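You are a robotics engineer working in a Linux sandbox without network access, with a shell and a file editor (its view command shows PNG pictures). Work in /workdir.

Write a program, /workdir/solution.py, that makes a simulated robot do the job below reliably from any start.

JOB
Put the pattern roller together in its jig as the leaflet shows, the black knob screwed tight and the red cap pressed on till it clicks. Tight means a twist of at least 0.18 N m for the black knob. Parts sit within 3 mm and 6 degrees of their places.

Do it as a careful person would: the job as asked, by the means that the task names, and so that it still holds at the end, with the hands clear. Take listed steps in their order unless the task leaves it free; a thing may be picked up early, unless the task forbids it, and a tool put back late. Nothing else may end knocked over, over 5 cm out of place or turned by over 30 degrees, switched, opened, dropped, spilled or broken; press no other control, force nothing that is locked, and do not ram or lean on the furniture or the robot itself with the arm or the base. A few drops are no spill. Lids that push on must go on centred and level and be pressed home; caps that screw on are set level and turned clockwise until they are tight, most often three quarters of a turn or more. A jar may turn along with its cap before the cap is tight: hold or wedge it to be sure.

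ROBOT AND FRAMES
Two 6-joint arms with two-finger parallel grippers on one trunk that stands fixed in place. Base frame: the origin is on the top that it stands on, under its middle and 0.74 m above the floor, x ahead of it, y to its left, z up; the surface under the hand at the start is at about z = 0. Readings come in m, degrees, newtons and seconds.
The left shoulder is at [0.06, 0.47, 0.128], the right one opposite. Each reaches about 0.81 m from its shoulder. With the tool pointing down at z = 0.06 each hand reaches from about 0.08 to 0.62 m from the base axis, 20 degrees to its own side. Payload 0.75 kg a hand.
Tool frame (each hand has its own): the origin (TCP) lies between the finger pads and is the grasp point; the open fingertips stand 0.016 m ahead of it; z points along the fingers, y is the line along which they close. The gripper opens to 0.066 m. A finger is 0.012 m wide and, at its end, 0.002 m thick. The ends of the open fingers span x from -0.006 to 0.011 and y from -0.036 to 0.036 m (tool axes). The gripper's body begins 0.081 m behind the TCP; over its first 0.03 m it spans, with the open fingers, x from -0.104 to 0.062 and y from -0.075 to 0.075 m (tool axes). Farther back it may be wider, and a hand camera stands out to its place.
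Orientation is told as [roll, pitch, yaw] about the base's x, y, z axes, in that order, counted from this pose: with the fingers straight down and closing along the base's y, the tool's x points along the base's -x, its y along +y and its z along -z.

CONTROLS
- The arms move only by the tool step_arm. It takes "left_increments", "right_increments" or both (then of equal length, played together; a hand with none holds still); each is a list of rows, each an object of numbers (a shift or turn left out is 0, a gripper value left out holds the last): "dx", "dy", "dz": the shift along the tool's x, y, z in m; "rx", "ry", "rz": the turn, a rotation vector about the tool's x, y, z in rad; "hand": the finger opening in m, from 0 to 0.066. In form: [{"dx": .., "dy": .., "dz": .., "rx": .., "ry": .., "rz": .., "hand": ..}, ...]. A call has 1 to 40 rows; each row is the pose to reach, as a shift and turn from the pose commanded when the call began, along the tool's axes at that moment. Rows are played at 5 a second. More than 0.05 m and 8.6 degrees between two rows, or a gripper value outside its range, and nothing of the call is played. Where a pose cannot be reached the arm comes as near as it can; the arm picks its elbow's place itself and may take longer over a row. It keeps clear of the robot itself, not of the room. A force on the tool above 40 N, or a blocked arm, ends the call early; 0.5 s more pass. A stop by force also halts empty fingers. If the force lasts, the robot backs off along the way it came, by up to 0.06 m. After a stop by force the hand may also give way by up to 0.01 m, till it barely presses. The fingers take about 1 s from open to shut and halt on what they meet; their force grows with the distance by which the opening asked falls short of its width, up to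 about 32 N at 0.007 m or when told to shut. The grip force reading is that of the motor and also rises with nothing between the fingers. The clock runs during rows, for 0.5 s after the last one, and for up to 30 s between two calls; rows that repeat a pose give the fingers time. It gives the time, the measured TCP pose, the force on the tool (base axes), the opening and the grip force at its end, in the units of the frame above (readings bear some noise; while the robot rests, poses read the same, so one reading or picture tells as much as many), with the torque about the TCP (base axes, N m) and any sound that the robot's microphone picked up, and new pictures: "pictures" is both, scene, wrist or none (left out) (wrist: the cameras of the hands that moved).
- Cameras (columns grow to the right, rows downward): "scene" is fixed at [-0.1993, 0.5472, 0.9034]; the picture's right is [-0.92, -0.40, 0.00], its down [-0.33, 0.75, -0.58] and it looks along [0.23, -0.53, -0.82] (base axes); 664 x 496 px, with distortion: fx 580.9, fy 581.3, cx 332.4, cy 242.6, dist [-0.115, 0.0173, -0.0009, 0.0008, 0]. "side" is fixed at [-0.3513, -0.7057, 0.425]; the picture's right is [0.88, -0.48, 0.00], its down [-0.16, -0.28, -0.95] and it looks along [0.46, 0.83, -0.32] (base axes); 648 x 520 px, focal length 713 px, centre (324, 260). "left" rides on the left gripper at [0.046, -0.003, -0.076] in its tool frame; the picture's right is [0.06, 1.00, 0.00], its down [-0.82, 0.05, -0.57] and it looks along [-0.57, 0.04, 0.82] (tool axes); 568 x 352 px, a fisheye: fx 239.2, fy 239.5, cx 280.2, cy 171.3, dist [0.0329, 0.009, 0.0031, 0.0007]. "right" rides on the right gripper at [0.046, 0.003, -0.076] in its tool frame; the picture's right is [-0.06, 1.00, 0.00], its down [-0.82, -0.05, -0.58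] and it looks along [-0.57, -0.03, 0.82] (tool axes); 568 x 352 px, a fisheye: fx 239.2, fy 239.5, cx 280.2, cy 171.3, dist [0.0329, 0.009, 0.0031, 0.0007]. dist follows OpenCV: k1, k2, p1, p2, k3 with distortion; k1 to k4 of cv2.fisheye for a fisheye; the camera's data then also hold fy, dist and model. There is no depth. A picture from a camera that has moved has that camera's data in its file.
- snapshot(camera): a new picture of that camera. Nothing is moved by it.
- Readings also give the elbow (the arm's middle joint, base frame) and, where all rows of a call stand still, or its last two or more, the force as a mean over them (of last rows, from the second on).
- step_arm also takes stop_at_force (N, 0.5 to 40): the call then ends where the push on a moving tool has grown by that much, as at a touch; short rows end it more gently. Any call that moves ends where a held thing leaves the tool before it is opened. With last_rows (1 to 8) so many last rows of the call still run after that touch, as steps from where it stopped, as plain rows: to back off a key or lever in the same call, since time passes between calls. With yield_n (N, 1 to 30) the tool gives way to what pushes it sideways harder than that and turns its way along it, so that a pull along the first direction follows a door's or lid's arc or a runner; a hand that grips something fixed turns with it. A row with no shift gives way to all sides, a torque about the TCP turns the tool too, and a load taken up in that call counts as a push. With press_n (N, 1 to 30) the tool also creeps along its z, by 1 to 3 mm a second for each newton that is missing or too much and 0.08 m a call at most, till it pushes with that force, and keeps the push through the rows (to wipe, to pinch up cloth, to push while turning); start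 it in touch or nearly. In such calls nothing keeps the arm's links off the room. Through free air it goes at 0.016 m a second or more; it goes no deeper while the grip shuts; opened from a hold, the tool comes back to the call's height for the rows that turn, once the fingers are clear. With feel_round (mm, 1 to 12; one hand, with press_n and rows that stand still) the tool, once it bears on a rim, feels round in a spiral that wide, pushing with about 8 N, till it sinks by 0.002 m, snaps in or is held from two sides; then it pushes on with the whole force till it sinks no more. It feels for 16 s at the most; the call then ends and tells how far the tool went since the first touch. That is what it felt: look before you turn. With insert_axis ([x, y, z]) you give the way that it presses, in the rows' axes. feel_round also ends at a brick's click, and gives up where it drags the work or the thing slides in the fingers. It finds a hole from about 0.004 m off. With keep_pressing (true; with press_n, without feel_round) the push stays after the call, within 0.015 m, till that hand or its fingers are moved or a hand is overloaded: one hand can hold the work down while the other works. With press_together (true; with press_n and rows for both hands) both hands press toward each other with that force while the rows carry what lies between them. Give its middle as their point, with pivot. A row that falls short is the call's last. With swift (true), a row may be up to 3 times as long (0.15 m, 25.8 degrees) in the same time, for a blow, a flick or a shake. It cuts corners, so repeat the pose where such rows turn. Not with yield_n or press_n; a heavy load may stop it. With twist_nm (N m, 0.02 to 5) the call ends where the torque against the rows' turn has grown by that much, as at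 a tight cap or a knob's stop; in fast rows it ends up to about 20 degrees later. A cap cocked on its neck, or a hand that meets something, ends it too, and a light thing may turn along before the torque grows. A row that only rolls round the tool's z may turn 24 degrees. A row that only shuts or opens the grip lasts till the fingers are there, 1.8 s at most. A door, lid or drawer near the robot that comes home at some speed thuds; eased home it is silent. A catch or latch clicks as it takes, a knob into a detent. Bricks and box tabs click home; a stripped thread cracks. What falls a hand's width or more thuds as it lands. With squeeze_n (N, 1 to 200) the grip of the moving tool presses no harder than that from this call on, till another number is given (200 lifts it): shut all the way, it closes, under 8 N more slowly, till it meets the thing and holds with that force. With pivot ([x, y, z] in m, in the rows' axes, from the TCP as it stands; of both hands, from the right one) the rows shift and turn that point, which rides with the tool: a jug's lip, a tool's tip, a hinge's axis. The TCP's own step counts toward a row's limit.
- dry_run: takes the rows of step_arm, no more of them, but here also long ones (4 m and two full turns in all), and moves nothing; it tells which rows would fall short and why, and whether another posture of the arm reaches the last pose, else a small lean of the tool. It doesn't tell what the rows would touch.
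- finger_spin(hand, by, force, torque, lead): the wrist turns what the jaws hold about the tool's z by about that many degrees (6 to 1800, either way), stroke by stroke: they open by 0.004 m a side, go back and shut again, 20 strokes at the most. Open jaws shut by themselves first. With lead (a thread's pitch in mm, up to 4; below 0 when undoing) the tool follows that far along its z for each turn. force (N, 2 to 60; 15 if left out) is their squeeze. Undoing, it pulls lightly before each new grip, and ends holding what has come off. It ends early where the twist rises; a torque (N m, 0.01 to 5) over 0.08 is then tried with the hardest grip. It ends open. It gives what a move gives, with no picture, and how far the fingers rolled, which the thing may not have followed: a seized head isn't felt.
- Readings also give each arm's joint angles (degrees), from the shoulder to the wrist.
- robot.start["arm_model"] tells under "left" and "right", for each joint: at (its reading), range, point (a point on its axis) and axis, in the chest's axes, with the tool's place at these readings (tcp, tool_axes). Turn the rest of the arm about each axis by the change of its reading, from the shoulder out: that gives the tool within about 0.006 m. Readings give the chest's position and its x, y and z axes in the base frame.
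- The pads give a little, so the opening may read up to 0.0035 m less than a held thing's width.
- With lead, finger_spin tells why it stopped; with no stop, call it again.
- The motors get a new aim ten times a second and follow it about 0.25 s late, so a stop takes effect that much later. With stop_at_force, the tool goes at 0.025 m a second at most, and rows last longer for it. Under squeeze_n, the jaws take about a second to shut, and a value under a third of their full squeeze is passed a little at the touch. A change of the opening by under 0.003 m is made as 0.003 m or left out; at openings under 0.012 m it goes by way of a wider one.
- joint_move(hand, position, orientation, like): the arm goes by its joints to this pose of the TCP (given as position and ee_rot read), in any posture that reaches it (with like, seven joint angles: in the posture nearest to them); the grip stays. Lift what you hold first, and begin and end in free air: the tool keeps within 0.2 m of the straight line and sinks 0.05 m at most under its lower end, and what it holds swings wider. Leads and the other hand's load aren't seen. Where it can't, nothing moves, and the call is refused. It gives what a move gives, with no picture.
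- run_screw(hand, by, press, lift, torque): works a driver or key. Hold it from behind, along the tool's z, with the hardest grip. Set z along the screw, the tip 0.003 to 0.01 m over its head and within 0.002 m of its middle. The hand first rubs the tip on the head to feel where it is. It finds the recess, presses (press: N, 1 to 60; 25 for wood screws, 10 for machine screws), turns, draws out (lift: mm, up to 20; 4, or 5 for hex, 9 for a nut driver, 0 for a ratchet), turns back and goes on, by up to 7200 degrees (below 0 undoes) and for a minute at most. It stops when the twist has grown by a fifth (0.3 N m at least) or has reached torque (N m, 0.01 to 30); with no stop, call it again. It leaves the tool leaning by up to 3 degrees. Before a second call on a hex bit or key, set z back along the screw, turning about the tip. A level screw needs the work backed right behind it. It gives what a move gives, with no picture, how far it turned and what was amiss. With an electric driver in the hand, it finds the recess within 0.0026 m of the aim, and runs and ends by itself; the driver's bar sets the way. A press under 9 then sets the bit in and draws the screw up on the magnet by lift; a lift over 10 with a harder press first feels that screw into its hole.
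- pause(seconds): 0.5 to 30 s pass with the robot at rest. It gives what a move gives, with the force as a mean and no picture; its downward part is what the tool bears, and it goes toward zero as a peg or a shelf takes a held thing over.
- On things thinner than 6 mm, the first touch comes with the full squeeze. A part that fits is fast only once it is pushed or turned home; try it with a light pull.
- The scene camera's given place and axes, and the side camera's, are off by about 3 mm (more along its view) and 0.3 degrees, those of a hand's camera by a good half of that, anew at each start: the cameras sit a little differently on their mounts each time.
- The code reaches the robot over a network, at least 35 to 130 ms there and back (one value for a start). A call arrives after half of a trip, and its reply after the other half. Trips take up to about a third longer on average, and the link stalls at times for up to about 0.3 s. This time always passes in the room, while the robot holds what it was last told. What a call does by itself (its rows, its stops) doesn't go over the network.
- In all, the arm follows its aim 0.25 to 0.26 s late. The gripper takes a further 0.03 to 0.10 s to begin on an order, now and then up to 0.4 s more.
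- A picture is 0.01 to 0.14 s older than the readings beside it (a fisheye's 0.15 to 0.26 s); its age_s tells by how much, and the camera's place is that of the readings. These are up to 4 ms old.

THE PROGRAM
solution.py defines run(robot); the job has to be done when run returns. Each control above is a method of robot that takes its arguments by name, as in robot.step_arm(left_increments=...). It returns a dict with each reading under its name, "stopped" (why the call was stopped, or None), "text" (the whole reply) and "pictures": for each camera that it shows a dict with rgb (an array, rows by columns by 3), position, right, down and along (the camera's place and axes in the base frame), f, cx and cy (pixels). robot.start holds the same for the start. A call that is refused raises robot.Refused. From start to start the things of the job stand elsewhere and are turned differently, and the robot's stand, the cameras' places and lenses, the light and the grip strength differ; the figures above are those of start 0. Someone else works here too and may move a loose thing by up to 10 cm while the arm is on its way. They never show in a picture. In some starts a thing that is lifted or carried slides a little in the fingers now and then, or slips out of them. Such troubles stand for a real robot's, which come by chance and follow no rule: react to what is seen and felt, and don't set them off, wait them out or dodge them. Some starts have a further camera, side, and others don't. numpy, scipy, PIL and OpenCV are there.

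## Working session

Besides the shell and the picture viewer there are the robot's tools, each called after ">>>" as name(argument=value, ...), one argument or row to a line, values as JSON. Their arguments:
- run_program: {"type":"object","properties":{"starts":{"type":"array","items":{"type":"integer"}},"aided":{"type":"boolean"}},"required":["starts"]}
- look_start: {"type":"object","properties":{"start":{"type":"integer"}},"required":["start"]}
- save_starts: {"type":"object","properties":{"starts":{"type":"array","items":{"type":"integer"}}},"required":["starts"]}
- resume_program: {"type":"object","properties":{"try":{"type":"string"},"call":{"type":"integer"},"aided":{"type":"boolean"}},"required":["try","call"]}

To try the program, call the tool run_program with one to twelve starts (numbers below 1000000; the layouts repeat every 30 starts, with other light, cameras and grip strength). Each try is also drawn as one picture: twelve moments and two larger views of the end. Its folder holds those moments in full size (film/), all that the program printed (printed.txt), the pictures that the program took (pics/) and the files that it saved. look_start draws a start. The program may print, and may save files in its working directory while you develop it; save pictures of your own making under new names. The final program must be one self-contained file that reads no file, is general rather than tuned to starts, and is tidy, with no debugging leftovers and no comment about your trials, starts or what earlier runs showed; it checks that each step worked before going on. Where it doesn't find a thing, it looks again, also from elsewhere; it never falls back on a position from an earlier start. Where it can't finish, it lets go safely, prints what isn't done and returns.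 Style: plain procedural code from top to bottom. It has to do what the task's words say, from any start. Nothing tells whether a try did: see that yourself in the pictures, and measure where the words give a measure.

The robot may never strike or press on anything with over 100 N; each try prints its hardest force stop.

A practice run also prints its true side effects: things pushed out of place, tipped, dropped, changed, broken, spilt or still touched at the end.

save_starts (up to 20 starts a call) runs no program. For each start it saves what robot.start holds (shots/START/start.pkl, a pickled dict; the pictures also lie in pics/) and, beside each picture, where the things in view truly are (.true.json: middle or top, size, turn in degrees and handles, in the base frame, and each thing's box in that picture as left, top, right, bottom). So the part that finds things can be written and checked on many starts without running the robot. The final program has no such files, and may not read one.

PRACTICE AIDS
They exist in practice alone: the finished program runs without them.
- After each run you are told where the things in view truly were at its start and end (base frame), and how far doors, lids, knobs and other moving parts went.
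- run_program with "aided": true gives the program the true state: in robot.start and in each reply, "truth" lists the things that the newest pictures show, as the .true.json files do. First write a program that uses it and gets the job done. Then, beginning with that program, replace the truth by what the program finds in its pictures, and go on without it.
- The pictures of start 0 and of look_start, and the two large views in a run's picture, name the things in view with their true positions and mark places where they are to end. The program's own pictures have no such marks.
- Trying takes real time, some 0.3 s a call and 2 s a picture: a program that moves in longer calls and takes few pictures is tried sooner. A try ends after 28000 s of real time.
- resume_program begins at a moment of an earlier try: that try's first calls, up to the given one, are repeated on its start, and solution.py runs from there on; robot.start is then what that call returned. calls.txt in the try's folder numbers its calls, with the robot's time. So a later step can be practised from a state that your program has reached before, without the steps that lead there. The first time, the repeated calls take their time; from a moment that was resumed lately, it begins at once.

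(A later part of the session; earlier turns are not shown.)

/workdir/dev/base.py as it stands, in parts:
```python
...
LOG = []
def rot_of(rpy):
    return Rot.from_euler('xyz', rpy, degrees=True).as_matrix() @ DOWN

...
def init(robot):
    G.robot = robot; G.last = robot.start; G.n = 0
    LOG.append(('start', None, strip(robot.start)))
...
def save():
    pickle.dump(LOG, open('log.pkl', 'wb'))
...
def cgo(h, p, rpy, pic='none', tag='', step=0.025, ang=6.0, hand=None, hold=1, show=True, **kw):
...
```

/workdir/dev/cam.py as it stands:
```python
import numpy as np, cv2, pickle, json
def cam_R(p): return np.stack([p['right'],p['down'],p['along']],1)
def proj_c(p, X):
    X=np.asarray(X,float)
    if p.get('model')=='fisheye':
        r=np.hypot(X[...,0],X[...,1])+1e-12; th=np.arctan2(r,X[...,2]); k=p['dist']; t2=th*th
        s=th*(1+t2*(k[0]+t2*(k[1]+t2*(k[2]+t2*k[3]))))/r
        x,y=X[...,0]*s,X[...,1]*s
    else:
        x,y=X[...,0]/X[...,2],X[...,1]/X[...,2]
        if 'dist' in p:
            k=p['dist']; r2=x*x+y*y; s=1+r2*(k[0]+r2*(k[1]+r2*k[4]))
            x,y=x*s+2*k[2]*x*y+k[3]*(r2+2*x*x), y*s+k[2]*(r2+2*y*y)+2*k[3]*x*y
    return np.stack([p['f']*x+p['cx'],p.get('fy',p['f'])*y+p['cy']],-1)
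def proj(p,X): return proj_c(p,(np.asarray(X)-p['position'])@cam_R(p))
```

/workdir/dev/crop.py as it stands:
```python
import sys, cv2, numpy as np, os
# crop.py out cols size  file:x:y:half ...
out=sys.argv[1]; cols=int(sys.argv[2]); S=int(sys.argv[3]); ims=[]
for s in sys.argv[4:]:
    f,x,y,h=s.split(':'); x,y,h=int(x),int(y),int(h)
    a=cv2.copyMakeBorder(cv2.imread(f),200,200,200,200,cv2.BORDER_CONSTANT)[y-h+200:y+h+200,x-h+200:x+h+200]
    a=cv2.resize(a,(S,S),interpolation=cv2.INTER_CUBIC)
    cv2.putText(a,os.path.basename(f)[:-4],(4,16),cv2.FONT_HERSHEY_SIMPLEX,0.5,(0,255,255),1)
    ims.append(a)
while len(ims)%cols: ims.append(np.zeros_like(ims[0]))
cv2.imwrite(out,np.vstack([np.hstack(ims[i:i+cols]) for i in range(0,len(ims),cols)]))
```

View /workdir/dev/a.png

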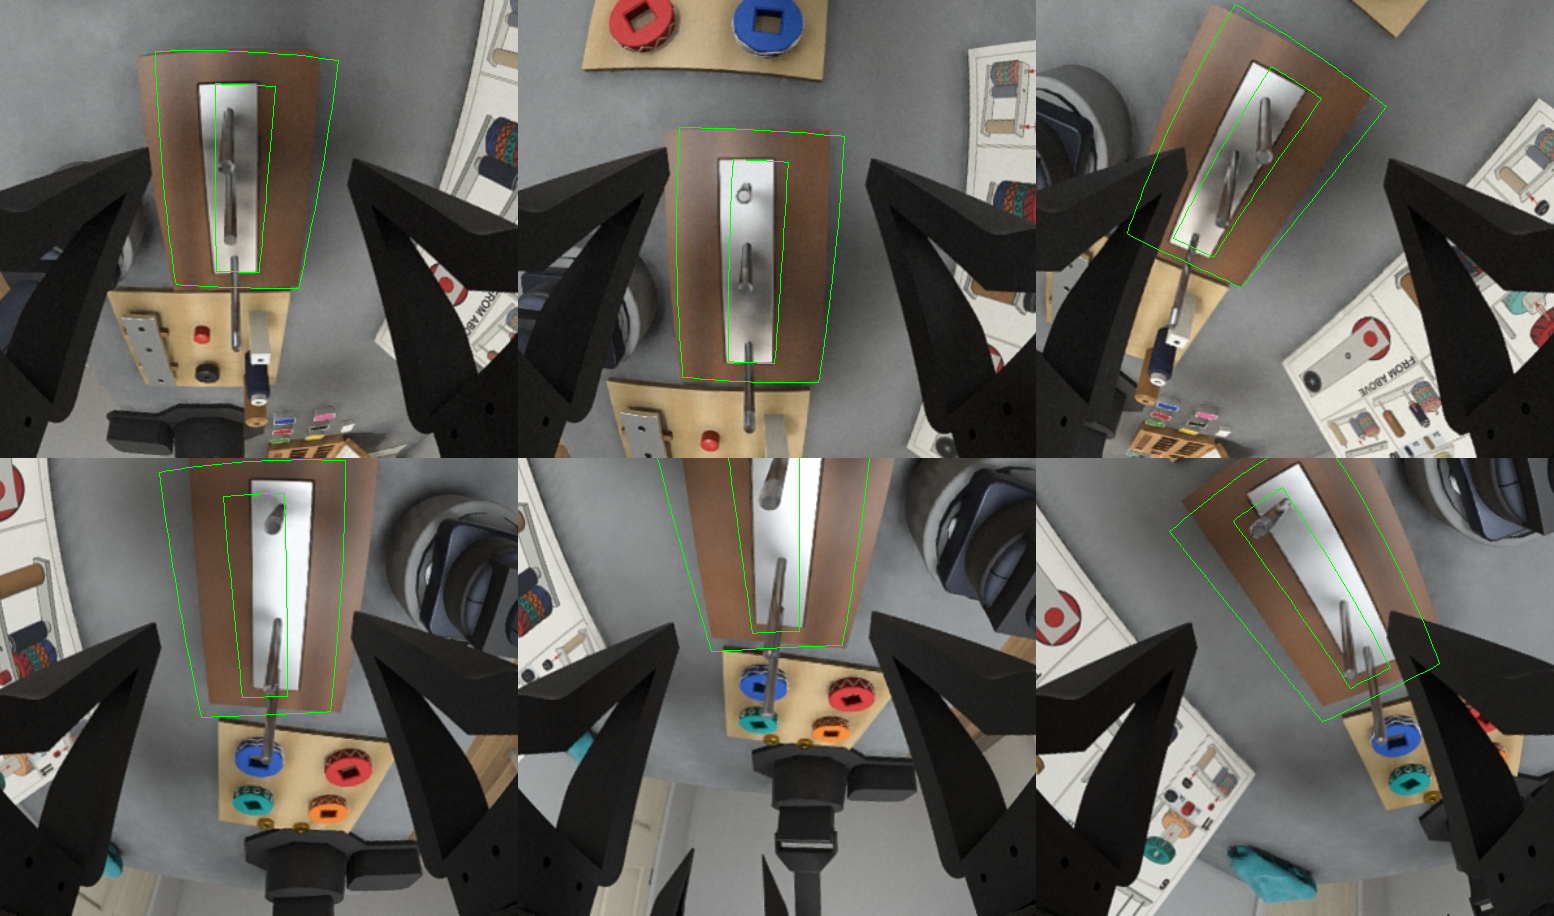

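```bash
cd /workdir; cat > dev/trk.py <<'E'
import numpy as np, cv2
from scipy.spatial.transform import Rotation as Rot
from cam import *
def T_of(R,p):
    T=np.eye(4); T[:3,:3]=R; T[:3,3]=p; return T
def ex(v): return T_of(Rot.from_rotvec(v[3:]).as_matrix(), v[:3])
def lg(T): return np.r_[T[:3,3], Rot.from_matrix(T[:3,:3]).as_rotvec()]
def ap(T,P): return P@T[:3,:3].T+T[:3,3]
inv=np.linalg.inv
def seg(a,b,out,step=0.004,m=0.002):
    a,b=np.array(a,float),np.array(b,float); L=np.linalg.norm(b-a); t=(b-a)/L
    s=np.linspace(m,L-m,max(2,int(L/step))); P=a+s[:,None]*t
    return np.c_[P,np.tile(t,(len(s),1)),np.tile(out,(len(s),1))]
def circ(x,y,r,z,n=40,sg=1):
    a=np.arange(n)*2*np.pi/n; c,s,o=np.cos(a),np.sin(a),np.zeros(n)
    return np.c_[x+r*c,y+r*s,o+z,-s,c,o,sg*c,sg*s,o]
def rect(hx,hy,z,step=.004):
    return np.vstack([seg((-hx,-hy,z),(hx,-hy,z),(0,-1,0),step),seg((-hx,hy,z),(hx,hy,z),(0,1,0),step),seg((-hx,-hy,z),(-hx,hy,z),(-1,0,0),step),seg((hx,-hy,z),(hx,hy,z),(1,0,0),step)])
def sides(x,y,r,z0,z1,e,step=.003):
    d=np.hypot(e[0]-x,e[1]-y)
    if d<r*1.5: return np.zeros((0,9))
    b=np.arctan2(e[1]-y,e[0]-x); o=[]
    for a in (b+np.arccos(r/d),b-np.arccos(r/d)):
        c,s=np.cos(a),np.sin(a); o.append(seg((x+r*c,y+r*s,z0),(x+r*c,y+r*s,z1),(c,s,0),step,0.001))
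    return np.vstack(o)
def profiles(img,cam,Tcw,E,L,st=0.5):
    Pc=ap(Tcw,E[:,:3]); uv=proj_c(cam,Pc)
    t=proj_c(cam,ap(Tcw,E[:,:3]+1e-4*E[:,3:6]))-uv; t/=np.linalg.norm(t,axis=1,keepdims=True)+1e-12
    n=np.c_[t[:,1],-t[:,0]]; o=proj_c(cam,ap(Tcw,E[:,:3]+1e-4*E[:,6:9]))-uv
    n*=np.where((n*o).sum(1)<0,-1,1)[:,None]
    s=np.arange(-L,L+st/2,st); acc=0
    for k in (-1.5,0,1.5):
        q=(uv[:,None]+k*t[:,None]+s[None,:,None]*n[:,None]).astype(np.float32)
        acc=acc+cv2.remap(img,q[...,0],q[...,1],cv2.INTER_LINEAR,borderMode=cv2.BORDER_REPLICATE)/3
    return uv,n,s,acc
def darkmask(rgb):
    g=cv2.GaussianBlur(rgb.max(2),(0,0),1)
    m=cv2.morphologyEx((g<60).astype(np.uint8),cv2.MORPH_OPEN,np.ones((5,5)))
    n,l=cv2.connectedComponents(m); keep=np.isin(l,[l[340,60],l[340,500],l[2,2],l[2,565]])&(m>0)
    keep=cv2.dilate(keep.astype(np.uint8),np.ones((9,9))); keep[:3]=1; keep[-3:]=1
    return keep
def look(mask,uv):
    x=np.clip(np.round(uv[:,0]).astype(int),0,mask.shape[1]-1); y=np.clip(np.round(uv[:,1]).astype(int),0,mask.shape[0]-1)
    return mask[y,x]
def match(img,mask,cam,Tcw,E,W,sig,L=None):
    uv,n,s,pr=profiles(img,cam,Tcw,E,L or max(4,3*sig))
    d=(pr[:,2:]-pr[:,:-2]); s=s[1:-1]
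    r=np.where(np.abs(W).sum(1)[:,None]>0,np.einsum('nmc,nc->nm',d,W),np.linalg.norm(d,axis=2))
    pk=np.zeros_like(r); c=r[:,1:-1]; pk[:,1:-1]=np.where((c>=r[:,:-2])&(c>r[:,2:]),np.maximum(c,0),0)
    sc=np.sqrt(pk)*np.exp(-s**2/(2*sig**2*2)); k=np.clip(sc.argmax(1),1,len(s)-2); i=np.arange(len(k))
    a,b,c=r[i,k-1],r[i,k],r[i,k+1]; off=s[k]+0.5*np.clip(0.5*(a-c)/(a-2*b+c-1e-9),-1,1)
    tgt=uv+off[:,None]*n
    w=np.clip((pk[i,k]-0.01)/0.04,0,1)*(look(mask,tgt)==0)*(look(mask,uv)==0)
    return tgt,n,w
def feat(rgb):
    a=np.log(cv2.GaussianBlur(rgb.astype(np.float32),(0,0),0.6)+12)
    return a
E
cat > dev/an2.py <<'E'
import sys; sys.path.insert(0,'dev')
from trk import *
from base import rot_of
from scipy.optimize import least_squares
L=pickle.load(open(sys.argv[1]+'/log.pkl','rb'))
out=[(r['cmd'][0],r) for name,kw,r in L if name.endswith(':jig')]
J=T_of(np.eye(3),[.125,.03,0])
def model(e):
    A=rect(.018,.075,.031); WA=np.tile([-.1,-.3,-.6],(len(A),1))
    B=rect(.055,.095,.03); vis=((e-B[:,:3])*B[:,6:9]).sum(1)>0; B[vis,2]=0
    WB=np.tile([-.7,0,.7],(len(B),1))
    return np.vstack([A,B]),np.vstack([WA,WB])
res=[]; ims=[]; D={}
for i,(h,r) in enumerate(out):
    p=r['pictures'][h]; img=feat(p['rgb']); mask=darkmask(p['rgb'])
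    T0=inv(J)@T_of(cam_R(p),p['position']); T=T0@D.get(h,np.eye(4))
    for sig in ([14,14,10,7] if h not in D else [])+[5,3,2,1.2,1]:
        E,W=model(T[:3,3]); tgt,n,w=match(img,mask,p,inv(T),E,W,sig)
        f=lambda v: np.r_[w*((proj_c(p,ap(inv(T@ex(v)),E[:,:3]))-tgt)*n).sum(1)]
        s=least_squares(f,np.zeros(6),loss='cauchy',f_scale=sig*.4,x_scale=[.001]*3+[.005]*3); T=T@ex(s.x)
    D[h]=inv(T0)@T; e=np.abs(s.fun[w>.5])
    Tt=inv(J)@T_of(rot_of(r[h+'_ee_rot']),r[h+'_position']); Tr=T@inv(T0)@Tt
    print(i,h,'n',len(e),'med %.2f'%np.median(e),'tcp err mm',np.round((Tr[:3,3]-Tt[:3,3])*1000,1),'rot',np.round(np.degrees(Rot.from_matrix(Tr[:3,:3]@Tt[:3,:3].T).as_rotvec()),2), 'cam', np.round((T[:3,3]-T0[:3,3])*1000,1),'mount',np.round((inv(Tt)@T0)[:3,3]*1000,1))
    res.append((h,r,J@T))
    if i in (0,11,15,23,36,40):
        im=cv2.resize(p['rgb'][:,:,::-1],None,fx=2,fy=2,interpolation=cv2.INTER_CUBIC)
        for q,ww in zip(proj_c(p,ap(inv(T),E[:,:3])),w): cv2.circle(im,(int(q[0]*2+.5),int(q[1]*2+.5)),1,(0,255,0) if ww>.5 else (0,0,255),-1)
        ims.append(im[:500,300:-300])
cv2.imwrite('dev/a.png',np.vstack([np.hstack(ims[:3]),np.hstack(ims[3:])]))
pickle.dump(res,open(sys.argv[1]+'/poses.pkl','wb'))
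E
python3 dev/an2.py runs/005_start0
```

```text
0 left n 216 med 0.25 tcp err mm [ 3.3 -2.6 -0.3] rot [ 0.67 -3.21 -3.08] cam [ 1.5 -3.3  0. ] mount [ 46.6  -2.6 -75.2]
1 left n 212 med 0.23 tcp err mm [ 8.3 -3.7 -2.8] rot [ 1.28 -0.76 -3.09] cam [ 9.7 -5.2 -1.9] mount [ 46.2  -2.8 -74.7]
2 left n 212 med 0.20 tcp err mm [ 3.  -2.5 -0.2] rot [ 0.6  -3.5  -3.08] cam [ 0.7 -3.  -0. ] mount [ 46.2  -3.1 -75.1]
3 left n 225 med 0.19 tcp err mm [ 3.3 -2.5 -0.9] rot [ 0.38 -3.35 -3.16] cam [ 1.3 -2.7 -0.9] mount [ 46.2  -2.6 -75.2]
4 left n 218 med 0.20 tcp err mm [ 3.7 -2.5 -0.3] rot [ 0.66 -3.18 -3.09] cam [ 1.9 -3.1 -0.1] mount [ 46.1  -2.8 -75. ]
5 left n 228 med 0.24 tcp err mm [ 5.1 -2.7  0.2] rot [ 0.8  -2.55 -3.07] cam [ 4.1 -3.5  0.6] mount [ 46.2  -3.  -74.9]
6 left n 222 med 0.25 tcp err mm [ 2.  -3.3 -0.1] rot [ 0.94 -3.88 -3.05] cam [-0.8 -4.3  0.3] mount [ 46.5  -2.8 -75.1]
7 left n 200 med 0.19 tcp err mm [ 3.7 -1.9 -0.5] rot [ 0.32 -3.03 -3.03] cam [ 2.1 -2.1 -0.5] mount [ 46.4  -2.6 -75.1]
8 left n 221 med 0.21 tcp err mm [ 3.3 -2.6 -0.8] rot [ 0.47 -3.28 -3.02] cam [ 1.3 -3.  -0.7] mount [ 46.2  -2.6 -75. ]
9 left n 231 med 0.17 tcp err mm [ 4.  -1.5 -0.7] rot [ 0.24 -3.02 -2.81] cam [ 2.  -1.6 -0.8] mount [ 46.2  -2.8 -75.2]
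10 left n 220 med 0.21 tcp err mm [ 3.4 -2.2 -0.1] rot [ 0.44 -3.22 -3.05] cam [ 1.6 -2.5 -0. ] mount [ 46.1  -3.  -75.1]
11 left n 225 med 0.26 tcp err mm [ 4.9 -2.5 -0.4] rot [ 0.53 -1.82 -2.85] cam [ 2.5 -3.1 -0.5] mount [ 46.1  -2.8 -75. ]
12 left n 216 med 0.22 tcp err mm [ 3.6 -2.3 -0.3] rot [ 0.47 -3.21 -3.1 ] cam [ 1.7 -2.6 -0.2] mount [ 46.2  -2.8 -74.9]
13 left n 199 med 0.17 tcp err mm [ 2.5 -2.5 -0.5] rot [ 0.64 -3.35 -3.08] cam [ 2.8 -3.   0. ] mount [ 46.6  -2.6 -75.1]
14 left n 217 med 0.21 tcp err mm [ 2.5 -2.5 -0.1] rot [ 0.71 -3.71 -3.09] cam [ 0.  -3.2  0.1] mount [ 46.7  -2.7 -74.9]
15 left n 194 med 0.16 tcp err mm [ 3.6 -0.  -0.3] rot [ 0.78 -3.37 -3.07] cam [ 1.3  0.4 -1.5] mount [ 46.2  -2.9 -74.9]
16 left n 218 med 0.22 tcp err mm [ 2.8 -2.7 -0.1] rot [ 0.73 -3.53 -3.11] cam [ 0.6 -3.4  0.1] mount [ 46.2  -2.9 -74.9]
17 left n 209 med 0.29 tcp err mm [ 4.1 -5.4 -0.8] rot [ 1.52 -2.29 -3.28] cam [ 3.3 -8.5  1. ] mount [ 46.4  -2.9 -75. ]
18 left n 216 med 0.23 tcp err mm [ 3.4 -2.7 -0.3] rot [ 0.69 -3.23 -3.07] cam [ 1.6 -3.4  0. ] mount [ 46.3  -2.8 -75.1]
19 left n 212 med 0.16 tcp err mm [ 2.9 -3.7  1.8] rot [ 0.77 -3.58 -3.07] cam [ 0.8 -3.6  1.1] mount [ 46.2  -2.9 -75.1]
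20 left n 225 med 0.20 tcp err mm [ 3.3 -2.4 -0.4] rot [ 0.68 -3.4  -3.05] cam [ 1.2 -3.1 -0.2] mount [ 46.3  -2.6 -75.2]
21 left n 215 med 0.23 tcp err mm [ 3.5 -1.5 -2.6] rot [ 0.48 -2.76 -3.09] cam [ 2.3 -2.8 -1.7] mount [ 46.2  -2.5 -75.3]
22 left n 214 med 0.19 tcp err mm [ 3.5 -2.1 -0.7] rot [ 0.48 -3.25 -3.08] cam [ 1.6 -2.5 -0.6] mount [ 46.3  -2.8 -75.2]
23 right n 197 med 0.15 tcp err mm [ 0.3  7.2 -1.2] rot [ 0.66 -6.47  3.19] cam [-5.6  6.  -2.4] mount [ 46.8   2.  -76.6]
24 right n 184 med 0.29 tcp err mm [ 1.2  6.2 -1.9] rot [ 0.69 -6.1   3.16] cam [-4.3  5.  -3. ] mount [ 46.7   2.1 -76.7]
25 right n 197 med 0.13 tcp err mm [ 0.3  7.3 -1.3] rot [ 0.74 -6.37  3.23] cam [-5.5  6.  -2.5] mount [ 46.9   1.9 -76.5]
26 right n 207 med 0.13 tcp err mm [ 0.2  7.5 -1.4] rot [ 0.87 -6.39  3.29] cam [-5.7  6.1 -2.7] mount [ 46.5   2.2 -76.9]
27 right n 198 med 0.13 tcp err mm [-0.3  7.  -1.6] rot [ 0.74 -6.63  3.26] cam [-6.5  5.7 -2.9] mount [ 46.4   1.9 -76.9]
28 right n 164 med 0.18 tcp err mm [-1.3  7.1 -1.7] rot [ 0.9  -6.72  2.73] cam [-7.9  5.7 -3.1] mount [ 46.7   1.8 -76.5]
29 right n 198 med 0.13 tcp err mm [-0.1  7.1 -1.6] rot [ 0.77 -6.59  3.26] cam [-6.4  5.8 -2.8] mount [ 46.6   2.1 -76.9]
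30 right n 230 med 0.17 tcp err mm [ 0.9  7.4 -1.1] rot [ 0.65 -6.37  3.6 ] cam [-4.7  6.2 -2.2] mount [ 46.6   2.  -76.4]
31 right n 197 med 0.18 tcp err mm [-0.   7.2 -1.2] rot [ 0.66 -6.5   3.19] cam [-6.   6.  -2.3] mount [ 46.7   1.7 -76.6]
32 right n 209 med 0.18 tcp err mm [ 0.2  6.4 -1.6] rot [ 0.93 -6.51  2.42] cam [-6.5  4.9 -3. ] mount [ 46.7   2.1 -76.9]
33 right n 197 med 0.18 tcp err mm [ 0.   7.2 -0.2] rot [ 0.9  -6.52  3.1 ] cam [-6.   5.7 -1.6] mount [ 46.5   2.2 -76.6]
34 right n 225 med 0.17 tcp err mm [-3.3  7.5 -1.9] rot [ 0.61 -6.24  1.58] cam [-12.6   6.4  -3. ] mount [ 46.8   2.3 -76.4]
35 right n 199 med 0.15 tcp err mm [ 0.2  7.3 -1.3] rot [ 0.72 -6.46  3.25] cam [-5.9  6.1 -2.5] mount [ 46.5   2.1 -76.8]
36 right n 165 med 0.17 tcp err mm [-2.7  5.4 -2.1] rot [ 0.95 -6.2   4.21] cam [-3.7  4.3 -3.5] mount [ 46.3   1.8 -76.8]
37 right n 198 med 0.14 tcp err mm [ 0.2  7.2 -1.5] rot [ 0.63 -6.52  3.2 ] cam [-5.9  6.1 -2.7] mount [ 46.5   2.1 -77.1]
38 right n 204 med 0.17 tcp err mm [ 1.7  7.5 -1.3] rot [ 0.63 -6.02  3.2 ] cam [-4.2  7.6  0.1] mount [ 46.9   2.4 -76.9]
39 right n 199 med 0.17 tcp err mm [ 0.1  7.  -1.4] rot [ 0.77 -6.64  3.17] cam [-6.1  5.7 -2.7] mount [ 46.5   2.1 -76.7]
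40 right n 178 med 0.16 tcp err mm [-1.2  7.3 -1.7] rot [ 0.7  -7.05  3.19] cam [-8.2  4.8 -5.8] mount [ 46.4   2.1 -76.6]
41 right n 195 med 0.18 tcp err mm [ 0.2  6.9 -1.3] rot [ 0.81 -6.43  3.21] cam [-5.6  5.5 -2.7] mount [ 46.8   1.9 -76.6]
42 right n 200 med 0.18 tcp err mm [ 1.7  4.3 -5.8] rot [ 0.45 -6.2   2.86] cam [-4.2  4.2 -5.1] mount [ 46.6   2.2 -76.7]
43 right n 198 med 0.21 tcp err mm [ 0.1  6.9 -1.5] rot [ 0.77 -6.48  3.25] cam [-5.9  5.6 -2.7] mount [ 46.7   1.9 -76.8]
44 right n 185 med 0.13 tcp err mm [-1.3  9.9  2.7] rot [ 0.96 -6.25  3.74] cam [-6.3  7.3 -0.3] mount [ 46.8   1.9 -76.6]
45 right n 197 med 0.16 tcp err mm [ 0.3  6.9 -1.3] rot [ 0.76 -6.47  3.28] cam [-5.7  5.6 -2.6] mount [ 46.4   2.1 -76.8]
```

```bash
cd /workdir; cat > dev/kin.py <<'E'
import numpy as np
from trk import *
from base import rot_of
IDX=[0,1,3,4,5,6]
def arm_of(start,h):
    m=start['arm_model'][h]; c=np.array(start['chest position'])
    ax=np.array(m['axis'])[IDX]; ax/=np.linalg.norm(ax,axis=1,keepdims=True)
    R=Rot.from_matrix(np.array(m['tool_axes']).T).as_matrix()
    return dict(q0=np.radians(m['at'])[IDX],pt=np.array(m['point'])[IDX]+c,ax=ax,T=T_of(R,np.array(m['tcp'])+c))
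def fk(a,q):
    T=np.eye(4); ax=[];pt=[]
    for i in range(6):
        ax.append(T[:3,:3]@a['ax'][i]); pt.append(ap(T,a['pt'][i]))
        R=Rot.from_rotvec(a['ax'][i]*(q[i]-a['q0'][i])).as_matrix(); T=T@T_of(R,a['pt'][i]-R@a['pt'][i])
    T=T@a['T']; ax=np.array(ax); pt=np.array(pt)
    return T,np.vstack([np.cross(ax,T[:3,3]-pt).T,ax.T])
def diff(A,B): return np.r_[A[:3,3]-B[:3,3],Rot.from_matrix(A[:3,:3]@B[:3,:3].T).as_rotvec()]
def ik(a,T,q):
    q=q.copy()
    for i in range(20):
        F,J=fk(a,q); e=diff(T,F); q+=np.linalg.solve(J.T@J+1e-6*np.eye(6),J.T@e)
        if np.abs(e).max()<1e-6: break
    return q
def rd(r,h): return T_of(rot_of(r[h+'_ee_rot']),r[h+'_position']), np.radians(r[h+'_joint angles'])[IDX]
E
cat > dev/an3.py <<'E'
import sys; sys.path.insert(0,'dev')
from kin import *
import matplotlib; matplotlib.use('Agg')
E
python3 -c "import matplotlib" ; cat > dev/an3.py <<'E'
import sys; sys.path.insert(0,'dev')
from kin import *
np.set_printoptions(suppress=True,linewidth=200,precision=2)
L=pickle.load(open('runs/005_start0/log.pkl','rb')); st=L[0][2]
for h in ('left','right'):
    a=arm_of(st,h); rows=[]; qp=None
    for name,kw,r in L:
        if 'cmd' not in r or r['cmd'][0]!=h: continue
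        T,q=rd(r,h); F,J=fk(a,q); qc=ik(a,T_of(r['cmd'][2],r['cmd'][1]),q); qm=ik(a,T,q)
        tau=J.T@np.r_[r[h+'_contact_force'],r[h+'_torque']]
        if qp is not None: rows.append(np.r_[diff(T,F)[:3]*1000,np.degrees(qc-qm),tau,np.degrees(qm-qp),np.degrees(qm-q)])
        qp=qm
    A=np.array(rows); print(h,'read - fk',A[:,:3].mean(0),A[:,:3].std(0),'ik-q',A[:,21:].mean(0),A[:,21:].std(0))
    for j in range(6):
        lag,tau,dq=A[:,3+j],A[:,9+j],A[:,15+j]
        k=np.polyfit(lag,tau,1)
        f=lambda m: '%5.2f+-%.2f (n%d) tau %5.2f'%(lag[m].mean(),lag[m].std(),m.sum(),tau[m].mean()) if m.any() else '-'
        print(j,'tau=%.2f*lag+%.2f res %.2f'%(k[0],k[1],(tau-np.polyval(k,lag)).std()),'| big+',f(dq>1),'| small+',f((dq>.1)&(dq<1)),'| small-',f((dq<-.1)&(dq>-1)),'| big-',f(dq<-1))
P=pickle.load(open('runs/005_start0/poses.pkl','rb'))
from scipy.optimize import least_squares
for h in ('left','right'):
    a=arm_of(st,h); D=[(rd(r,h),T_of(cam_R(r['pictures'][h]),r['pictures'][h]['position']),T) for hh,r,T in P if hh==h]
    def res(v):
        o=[]
        for (Tt,q),Tc,T in D:
            C=fk(a,q+v[:6])[0]@inv(fk(a,q)[0])@Tc@ex(v[6:12]); e=diff(T@ex([0,0,.17,0,0,0]),C@ex([0,0,.17,0,0,0])); o.append(e/([.0005]*3+[.005]*3))
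        return np.r_[np.ravel(o),v/([.07]*6+[.0015]*3+[.003]*3)]
    s=least_squares(res,np.zeros(12)); e=s.fun[:-12].reshape(-1,6)*([.5]*3+[.286]*3)
    print(h,np.degrees(s.x[:6]),s.x[6:9]*1000,np.degrees(s.x[9:]),'res',e.std(0),np.abs(e).max(0))
E
python3 dev/an3.py
```

```text
left read - fk [-0.08  0.18  0.  ] [0.24 0.19 0.27] ik-q [ 0.   -0.03  0.04  0.01 -0.01 -0.01] [0.03 0.04 0.04 0.04 0.05 0.05]
0 tau=-0.56*lag+-0.13 res 0.20 | big+  0.07+-0.15 (n7) tau -0.20 | small+  0.14+-0.04 (n5) tau -0.32 | small- -0.61+-0.11 (n2) tau  0.34 | big- -0.56+-0.18 (n8) tau  0.14
1 tau=0.05*lag+0.19 res 0.36 | big+ -0.07+-0.12 (n7) tau  0.30 | small+ -0.09+-0.11 (n4) tau  0.35 | small- -1.28+-0.12 (n5) tau  0.01 | big- -1.08+-0.33 (n7) tau  0.21
2 tau=-3.19*lag+-0.61 res 0.55 | big+  0.18+-0.14 (n9) tau -1.36 | small+  0.23+-0.07 (n9) tau -1.54 | small- -0.60+-0.09 (n6) tau  1.38 | big- -0.59+-0.11 (n10) tau  1.54
3 tau=-0.00*lag+0.01 res 0.14 | big+  1.12+-0.05 (n5) tau  0.11 | small+ - | small-  0.93+-0.00 (n1) tau -0.14 | big-  0.85+-0.09 (n5) tau -0.12
4 tau=2.25*lag+-0.07 res 0.64 | big+  0.10+-0.09 (n9) tau  0.50 | small+ -0.02+-0.05 (n9) tau  0.30 | small- -0.09+-0.09 (n11) tau -0.43 | big- -0.17+-0.15 (n9) tau -0.55
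5 tau=-0.20*lag+-0.09 res 0.03 | big+ -0.25+-0.14 (n10) tau -0.05 | small+ -0.23+-0.04 (n6) tau -0.06 | small- -0.73+-0.06 (n4) tau  0.05 | big- -0.69+-0.15 (n10) tau  0.05
right read - fk [-0.01  0.18  0.01] [0.23 0.17 0.31] ik-q [ 0.    0.04 -0.06  0.01  0.02 -0.  ] [0.03 0.05 0.07 0.05 0.06 0.03]
0 tau=-0.65*lag+-0.15 res 0.23 | big+  0.05+-0.07 (n5) tau -0.16 | small+  0.17+-0.09 (n3) tau -0.31 | small- -0.56+-0.05 (n4) tau  0.17 | big- -0.40+-0.04 (n6) tau  0.25
1 tau=0.43*lag+0.27 res 0.54 | big+  0.58+-0.11 (n6) tau  0.70 | small+  0.48+-0.12 (n8) tau  0.45 | small- -0.69+-0.07 (n4) tau -0.04 | big- -0.53+-0.45 (n5) tau -0.06
2 tau=-3.71*lag+-0.84 res 0.85 | big+  0.05+-0.23 (n8) tau -1.81 | small+  0.16+-0.10 (n10) tau -1.73 | small- -0.56+-0.18 (n16) tau  1.69 | big- -0.70+-0.20 (n9) tau  2.04
3 tau=0.12*lag+-0.07 res 0.12 | big+  0.52+-0.11 (n4) tau  0.03 | small+  0.37+-0.00 (n1) tau  0.20 | small-  0.44+-0.08 (n2) tau  0.04 | big-  0.36+-0.20 (n4) tau -0.09
4 tau=2.86*lag+-0.09 res 0.93 | big+  0.27+-0.19 (n7) tau  1.34 | small+  0.11+-0.11 (n15) tau  0.88 | small-  0.01+-0.18 (n14) tau -0.78 | big-  0.01+-0.16 (n8) tau -1.04
5 tau=-0.14*lag+-0.04 res 0.03 | big+  0.14+-0.18 (n8) tau -0.06 | small+ -0.17+-0.10 (n4) tau -0.06 | small- -0.62+-0.08 (n5) tau  0.07 | big- -0.48+-0.18 (n8) tau  0.07
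left [ 1.3   0.6  -0.63 -2.86  0.42 -1.13] [2.14 0.22 0.49] [-0.2   0.31  0.19] res [0.53 0.36 0.69 0.29 0.6  0.06] [1.93 0.98 2.91 1.03 2.19 0.15]
right [ 2.62  0.84 -0.49 -6.29 -1.66  0.16] [ 0.43 -0.56 -2.43] [-0.15 -0.06 -0.05] res [0.23 0.26 0.39 0.15 0.2  0.06] [0.47 0.56 1.24 0.3  0.55 0.24]Traceback (most recent call last):
  File "<string>", line 1, in <module>
    import matplotlib
ModuleNotFoundError: No module named 'matplotlib'
```

```bash
cd /workdir; cat > dev/e4.py <<'E'
def run(robot):
    init(robot)
    try:
        tr = {}
        cgo('right', [0.10, -0.17, 0.20], [0, 10, 90], 'both', 'rb', hold=2)
        cgo('left', [0.10, 0.25, 0.17], [0, 20, -90], 'both', 'lb', hold=2)
        for r in (robot.start, LOG[-1][2], LOG[-2][2]):
            for t in r['truth']: tr[t['name']] = np.array(t['centre'])
        up = lambda n, z, dy=0, dx=0: np.r_[tr[n][:2] + [dx, dy], z]
        cgo('left', [0.125, 0.087, 0.16], [0, 10, -90], 'wrist', 'jig', hold=2)
        cgo('left', [0.125, 0.06, 0.16], [0, 0, -40], 'wrist', 'jig', hold=2)
        if CLOSE:
            cgo('left', [0.125, 0.07, 0.15], [0, -20, -45], 'wrist', 'jig', hold=2)
            cgo('left', [0.135, 0.075, 0.10], [0, -20, -55], 'wrist', 'jig', hold=2)
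            cgo('left', [0.135, 0.06, 0.10], [0, -35, -60], 'wrist', 'jig', hold=2)
            cgo('left', [0.115, 0.07, 0.10], [0, -30, -125], 'wrist', 'jig', hold=2)
            cgo('left', [0.125, 0.09, 0.17], [0, 0, -90], 'none')
        cgo('left', [0.125, 0.22, 0.16], [0, 10, -90])
        cgo('left', up('blue wave ring', 0.06), [0, 10, -90], 'wrist', 'blue', hold=2)
        cgo('left', [0.10, 0.325, 0.06], [0, 35, -85], 'wrist', 'collar', hold=2)
        cgo('left', [0.125, 0.25, 0.16], [0, 10, -90])
        cgo('right', [0.125, 0.0, 0.17], [0, 10, 90], 'wrist', 'jig', hold=2)
        cgo('right', [0.125, 0.03, 0.16], [0, 0, 40], 'wrist', 'jig', hold=2)
        if CLOSE:
            cgo('right', [0.13, -0.02, 0.15], [0, -20, 55], 'wrist', 'jig', hold=2)
            cgo('right', [0.13, -0.02, 0.115], [0, -20, 55], 'wrist', 'jig', hold=2)
            cgo('right', [0.12, -0.02, 0.115], [0, -20, 125], 'wrist', 'jig', hold=2)
            cgo('right', [0.125, -0.03, 0.17], [0, 0, 90], 'none')
        cgo('right', [0.125, -0.12, 0.17], [0, 0, 90])
        cgo('right', up('square core', 0.105), [0, 0, 90], 'wrist', 'core', hold=2)
        cgo('right', up('wooden grip', 0.115), [0, 0, 90], 'wrist', 'grip', hold=2)
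        cgo('right', up('side plate', 0.115), [0, 15, 90], 'wrist', 'plate', hold=2)
        if CLOSE:
            cgo('right', up('side plate', 0.06), [0, 25, 90], 'wrist', 'plate', hold=2)
            cgo('right', up('side plate', 0.06, 0.03), [0, 25, 90], 'wrist', 'plate', hold=2)
            cgo('right', up('ink roller', 0.09, 0, -0.06), [0, -20, 0], 'none')
            cgo('right', up('ink roller', 0.05, 0, -0.04), [0, -35, 0], 'wrist', 'side', hold=2)
            cgo('right', up('red axle cap', 0.045, -0.02, -0.005), [0, -35, 0], 'wrist', 'side', hold=2)
    finally:
        save()
E
(cat dev/base.py; echo "CLOSE=True"; cat dev/e4.py) > solution.py
```

```text
(no output)
```

>>> run_program(
  starts=[1],
  aided=true,
)

```text
start 1: the program ran to its end; ended at 64 s after 28 calls; force stops 0; side effects: none; picture: runs/007_start1/film.png
truly, at the start (base frame, m): blue wave ring middle [0.15, 0.212, 0.015], turned -90.0 degrees; orange diamond ring middle [0.055, 0.297, 0.015], turned -78.0 degrees; teal bubble ring middle [0.15, 0.297, 0.015], turned -66.0 degrees; red zigzag ring middle [0.055, 0.212, 0.015], turned -54.0 degrees; brass collar middle [0.078, 0.358, 0.012], turned 90.0 degrees; brass collar middle [0.128, 0.358, 0.012], turned 90.0 degrees; square core middle [0.156, -0.161, 0.036], turned -97.0 degrees; ink roller middle [0.148, -0.225, 0.044], turned -97.0 degrees; wooden grip middle [0.14, -0.29, 0.044], turned -97.0 degrees; side plate middle [0.025, -0.209, 0.019], turned -97.0 degrees; black knob middle [0.083, -0.257, 0.017], turned 83.0 degrees; red axle cap middle [0.094, -0.178, 0.016], turned 83.0 degrees; pattern roller leaflet middle [0.395, 0.051, 0.133], turned -85.0 degrees; roller frame middle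 [0.125, 0.03, 0.072], turned -90.0 degrees; roller jig middle [0.125, 0.03, 0.015], turned -90.0 degrees; roller parts board middle [0.087, -0.217, 0.011], turned -97.0 degrees
truly, at the end (base frame, m): blue wave ring middle [0.124, 0.227, 0.015], turned -92.0 degrees; orange diamond ring middle [0.055, 0.297, 0.015], turned -78.0 degrees; teal bubble ring middle [0.15, 0.297, 0.015], turned -66.0 degrees; red zigzag ring middle [0.055, 0.212, 0.015], turned -54.0 degrees; brass collar middle [0.078, 0.358, 0.012], turned 90.0 degrees; brass collar middle [0.128, 0.358, 0.012], turned 90.0 degrees; square core middle [0.156, -0.161, 0.036], turned -97.0 degrees; ink roller middle [0.148, -0.225, 0.044], turned -97.0 degrees; wooden grip middle [0.14, -0.29, 0.044], turned -97.0 degrees; side plate middle [0.025, -0.209, 0.019], turned -97.0 degrees; black knob middle [0.083, -0.257, 0.017], turned 83.0 degrees; red axle cap middle [0.094, -0.178, 0.016], turned 83.0 degrees; roller parts board middle [0.087, -0.217, 0.011], turned -97.0 degrees; ring board middle [0.1, 0.275, 0.004], turned -90.0 degrees; roller frame middle [0.125, 0.03, 0.072], turned -90.0 degrees; roller jig middle [0.125, 0.03, 0.015], turned -90.0 degrees
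 [1.1, -6.0, -0.1] gap 0.066 None t 18.4
8 jig left cmd [0.115 0.07  0.1  ] err [-1.1  3.5 -1.5] [ 0.4 -0.4 -0.4] F [-3.1, 4.5, 0.1] gap 0.066 None t 21.6
9  left cmd [0.125 0.09  0.17 ] err [ 1.4  3.8 -1.9] [ 0.4 -0.4 -0. ] F [-1.5, 6.5, -2.1] gap 0.066 None t 24.0
10  left cmd [0.125 0.22  0.16 ] err [ 0.8 -2.1  1.2] [-0.4 -0.4 -0.2] F [0.6, -4.9, 0.3] gap 0.066 None t 26.0
11 blue left cmd [0.15  0.212 0.06 ] err [ 0.8 -2.3  3.7] [-1.  -0.5 -0.1] F [-0.2, -1.8, 2.8] gap 0.066 None t 28.0
12 collar left cmd [0.1   0.325 0.06 ] err [ 3.9 -4.   0.2] [-0.3 -0.5 -0.1] F [1.9, -4.6, -1.8] gap 0.066 None t 30.0
13  left cmd [0.125 0.25  0.16 ] err [-1.2  2.7 -3.9] [ 0.8 -0.6 -0.3] F [-0.8, -0.4, -3.5] gap 0.066 None t 32.0
14 jig right cmd [0.125 0.    0.17 ] err [-2.8 -0.6  0.5] [-0.2 -0.8  0. ] F [-1.2, -10.2, -2.9] gap 0.066 None t 34.4
15 jig right cmd [0.125 0.03  0.16 ] err [ 0.8  0.8 -6.6] [-0.9 -0.5  0.3] F [1.0, 2.9, -1.0] gap 0.066 None t 37.2
16 jig right cmd [ 0.13 -0.02  0.15] err [ 3.4  0.3 -5. ] [-0.8 -0.4 -0.5] F [1.6, 8.2, 1.0] gap 0.066 None t 39.2
17 jig right cmd [ 0.13  -0.02   0.115] err [2.9 0.4 4.8] [ 0.4 -0.6 -0.1] F [0.4, 0.5, 2.7] gap 0.066 None t 40.6
18 jig right cmd [ 0.12  -0.02   0.115] err [-1.6 -3.  -0.7] [-0.3 -0.8 -0.2] F [-2.1, -5.7, -0.1] gap 0.066 None t 44.0
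19  right cmd [ 0.125 -0.03   0.17 ] err [ 2.4 -3.6  0.6] [-0.2 -0.5 -0.1] F [-0.4, -6.7, -2.1] gap 0.066 None t 46.2
20  right cmd [ 0.125 -0.12   0.17 ] err [-1.2  1.5 -1.4] [-0.3 -0.4 -0.1] F [0.3, 5.9, 0.6] gap 0.066 None t 47.8
21 core right cmd [ 0.156 -0.161  0.105] err [ 0.5  1.2 -0.2] [-0.2 -0.4 -0.1] F [0.0, 5.7, 0.3] gap 0.066 None t 49.6
22 grip right cmd [ 0.14  -0.29   0.115] err [2.3 2.4 1.5] [ 0.5 -0.6 -0. ] F [1.1, 4.3, 1.2] gap 0.066 None t 51.8
23 plate right cmd [ 0.025 -0.209  0.115] err [ 4.9 -1.4 -3.3] [ 0.4 -0.9  0.1] F [1.6, -5.3, -1.1] gap 0.066 None t 54.0
24 plate right cmd [ 0.025 -0.209  0.06 ] err [ 1.9 -2.8 -0.5] [ 0.1 -1.2  0. ] F [0.4, -4.5, -0.3] gap 0.066 None t 55.6
25 plate right cmd [ 0.025 -0.179  0.06 ] err [ 0.7 -2.8 -0.9] [ 0.2 -1.   0.2] F [0.1, -5.2, 0.4] gap 0.066 None t 57.0
26  right cmd [ 0.088 -0.225  0.09 ] err [ 2.6  0.8 -0.8] [ 0.4 -0.7 -0.2] F [0.6, 2.8, -0.5] gap 0.066 None t 61.2
27 side right cmd [ 0.108 -0.225  0.05 ] err [3.5 2.6 4.2] [ 1.  -0.6 -0.3] F [0.6, 1.2, 1.9] gap 0.066 None t 62.8
28 side right cmd [ 0.089 -0.198  0.045] err [ 6.6 -2.6  1.2] [ 0.3 -0.9  0. ] F [2.1, -3.3, 0.4] gap 0.066 None t 64.2
```

```bash
cd /workdir; P=runs/007_start1/pics; ls $P | grep png | tr '\n' ' '; python3 dev/crop.py dev/a.png 5 380 $P/006_left.png:284:150:120 $P/007_left.png:284:150:120 $P/008_left.png:284:150:120 $P/011_left.png:284:130:130 $P/012_left.png:284:130:130 $P/017_right.png:284:150:100 $P/018_right.png:284:150:100 $P/021_right.png:284:100:100 $P/022_right.png:284:100:100 $P/023_right.png:284:130:130  $P/024_right.png:284:150:150 $P/025_right.png:284:150:150 $P/027_right.png:284:150:150 $P/028_right.png:284:150:150 $P/001_right.png:284:110:110
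```

```text
000_left.png 000_right.png 000_scene.png 000_side.png 001_right.png 001_scene.png 002_left.png 002_scene.png 003_left.png 004_left.png 006_left.png 007_left.png 008_left.png 009_left.png 013_left.png 015_left.png 017_right.png 019_right.png 020_right.png 021_right.png 023_right.png 027_right.png 028_right.png 030_right.png 031_right.png 032_right.png 035_right.png 037_right.png [ WARN:0@0.030] global loadsave.cpp:275 findDecoder imread_('runs/007_start1/pics/011_left.png'): can't open/read file: check file path/integrity
[ WARN:0@0.031] global loadsave.cpp:275 findDecoder imread_('runs/007_start1/pics/012_left.png'): can't open/read file: check file path/integrity
[ WARN:0@0.036] global loadsave.cpp:275 findDecoder imread_('runs/007_start1/pics/018_right.png'): can't open/read file: check file path/integrity
[ WARN:0@0.043] global loadsave.cpp:275 findDecoder imread_('runs/007_start1/pics/022_right.png'): can't open/read file: check file path/integrity
[ WARN:0@0.048] global loadsave.cpp:275 findDecoder imread_('runs/007_start1/pics/024_right.png'): can't open/read file: check file path/integrity
[ WARN:0@0.048] global loadsave.cpp:275 findDecoder imread_('runs/007_start1/pics/025_right.png'): can't open/read file: check file path/integrity
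Traceback (most recent call last):
  File "/workdir/dev/crop.py", line 11, in <module>
    cv2.imwrite(out,np.vstack([np.hstack(ims[i:i+cols]) for i in range(0,len(ims),cols)]))
                               ~~~~~~~~~^^^^^^^^^^^^^^^
ValueError: all the input arrays must have same number of dimensions, but the array at index 0 has 3 dimension(s) and the array at index 3 has 2 dimension(s)
```

View /workdir/dev/a.png

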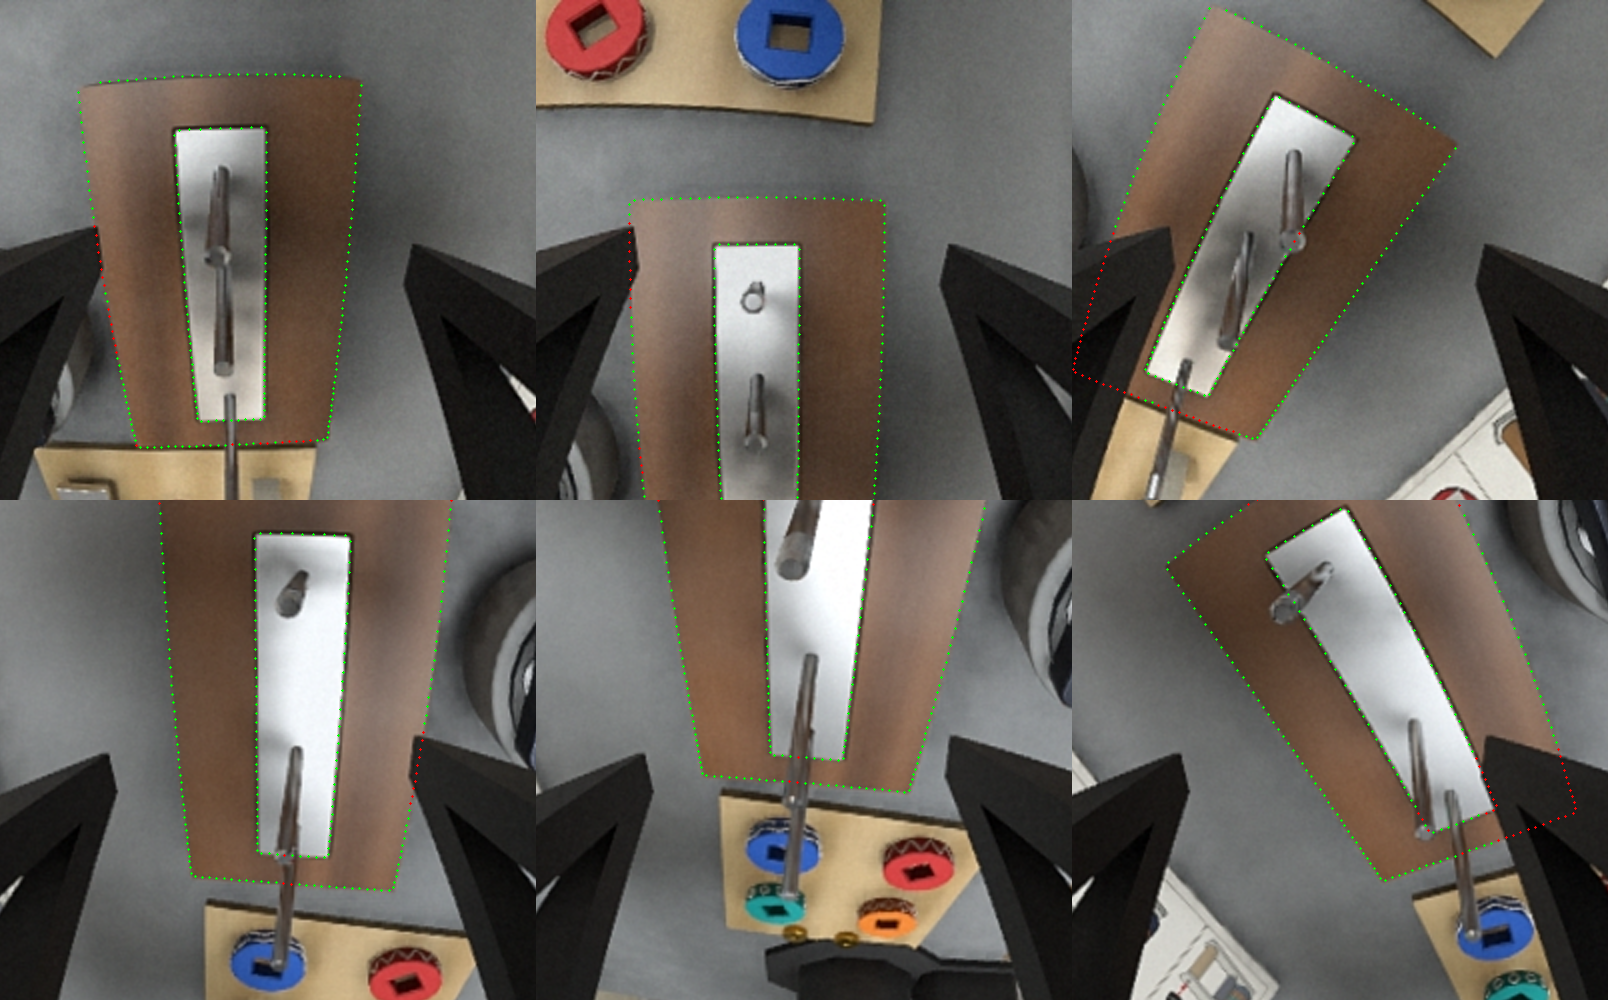

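```bash
cd /workdir; P=runs/007_start1/pics; python3 dev/crop.py dev/a.png 5 380 $P/007_left.png:284:150:120 $P/008_left.png:284:150:120 $P/009_left.png:284:150:120 $P/013_left.png:284:130:130 $P/015_left.png:284:130:130 $P/021_right.png:284:150:100 $P/023_right.png:284:150:100 $P/027_right.png:284:100:100 $P/028_right.png:284:100:100 $P/030_right.png:284:130:130  $P/031_right.png:284:150:150 $P/032_right.png:284:150:150 $P/035_right.png:284:150:150 $P/037_right.png:284:150:150 $P/001_right.png:284:110:110 && echo ok
```

```text
ok
```

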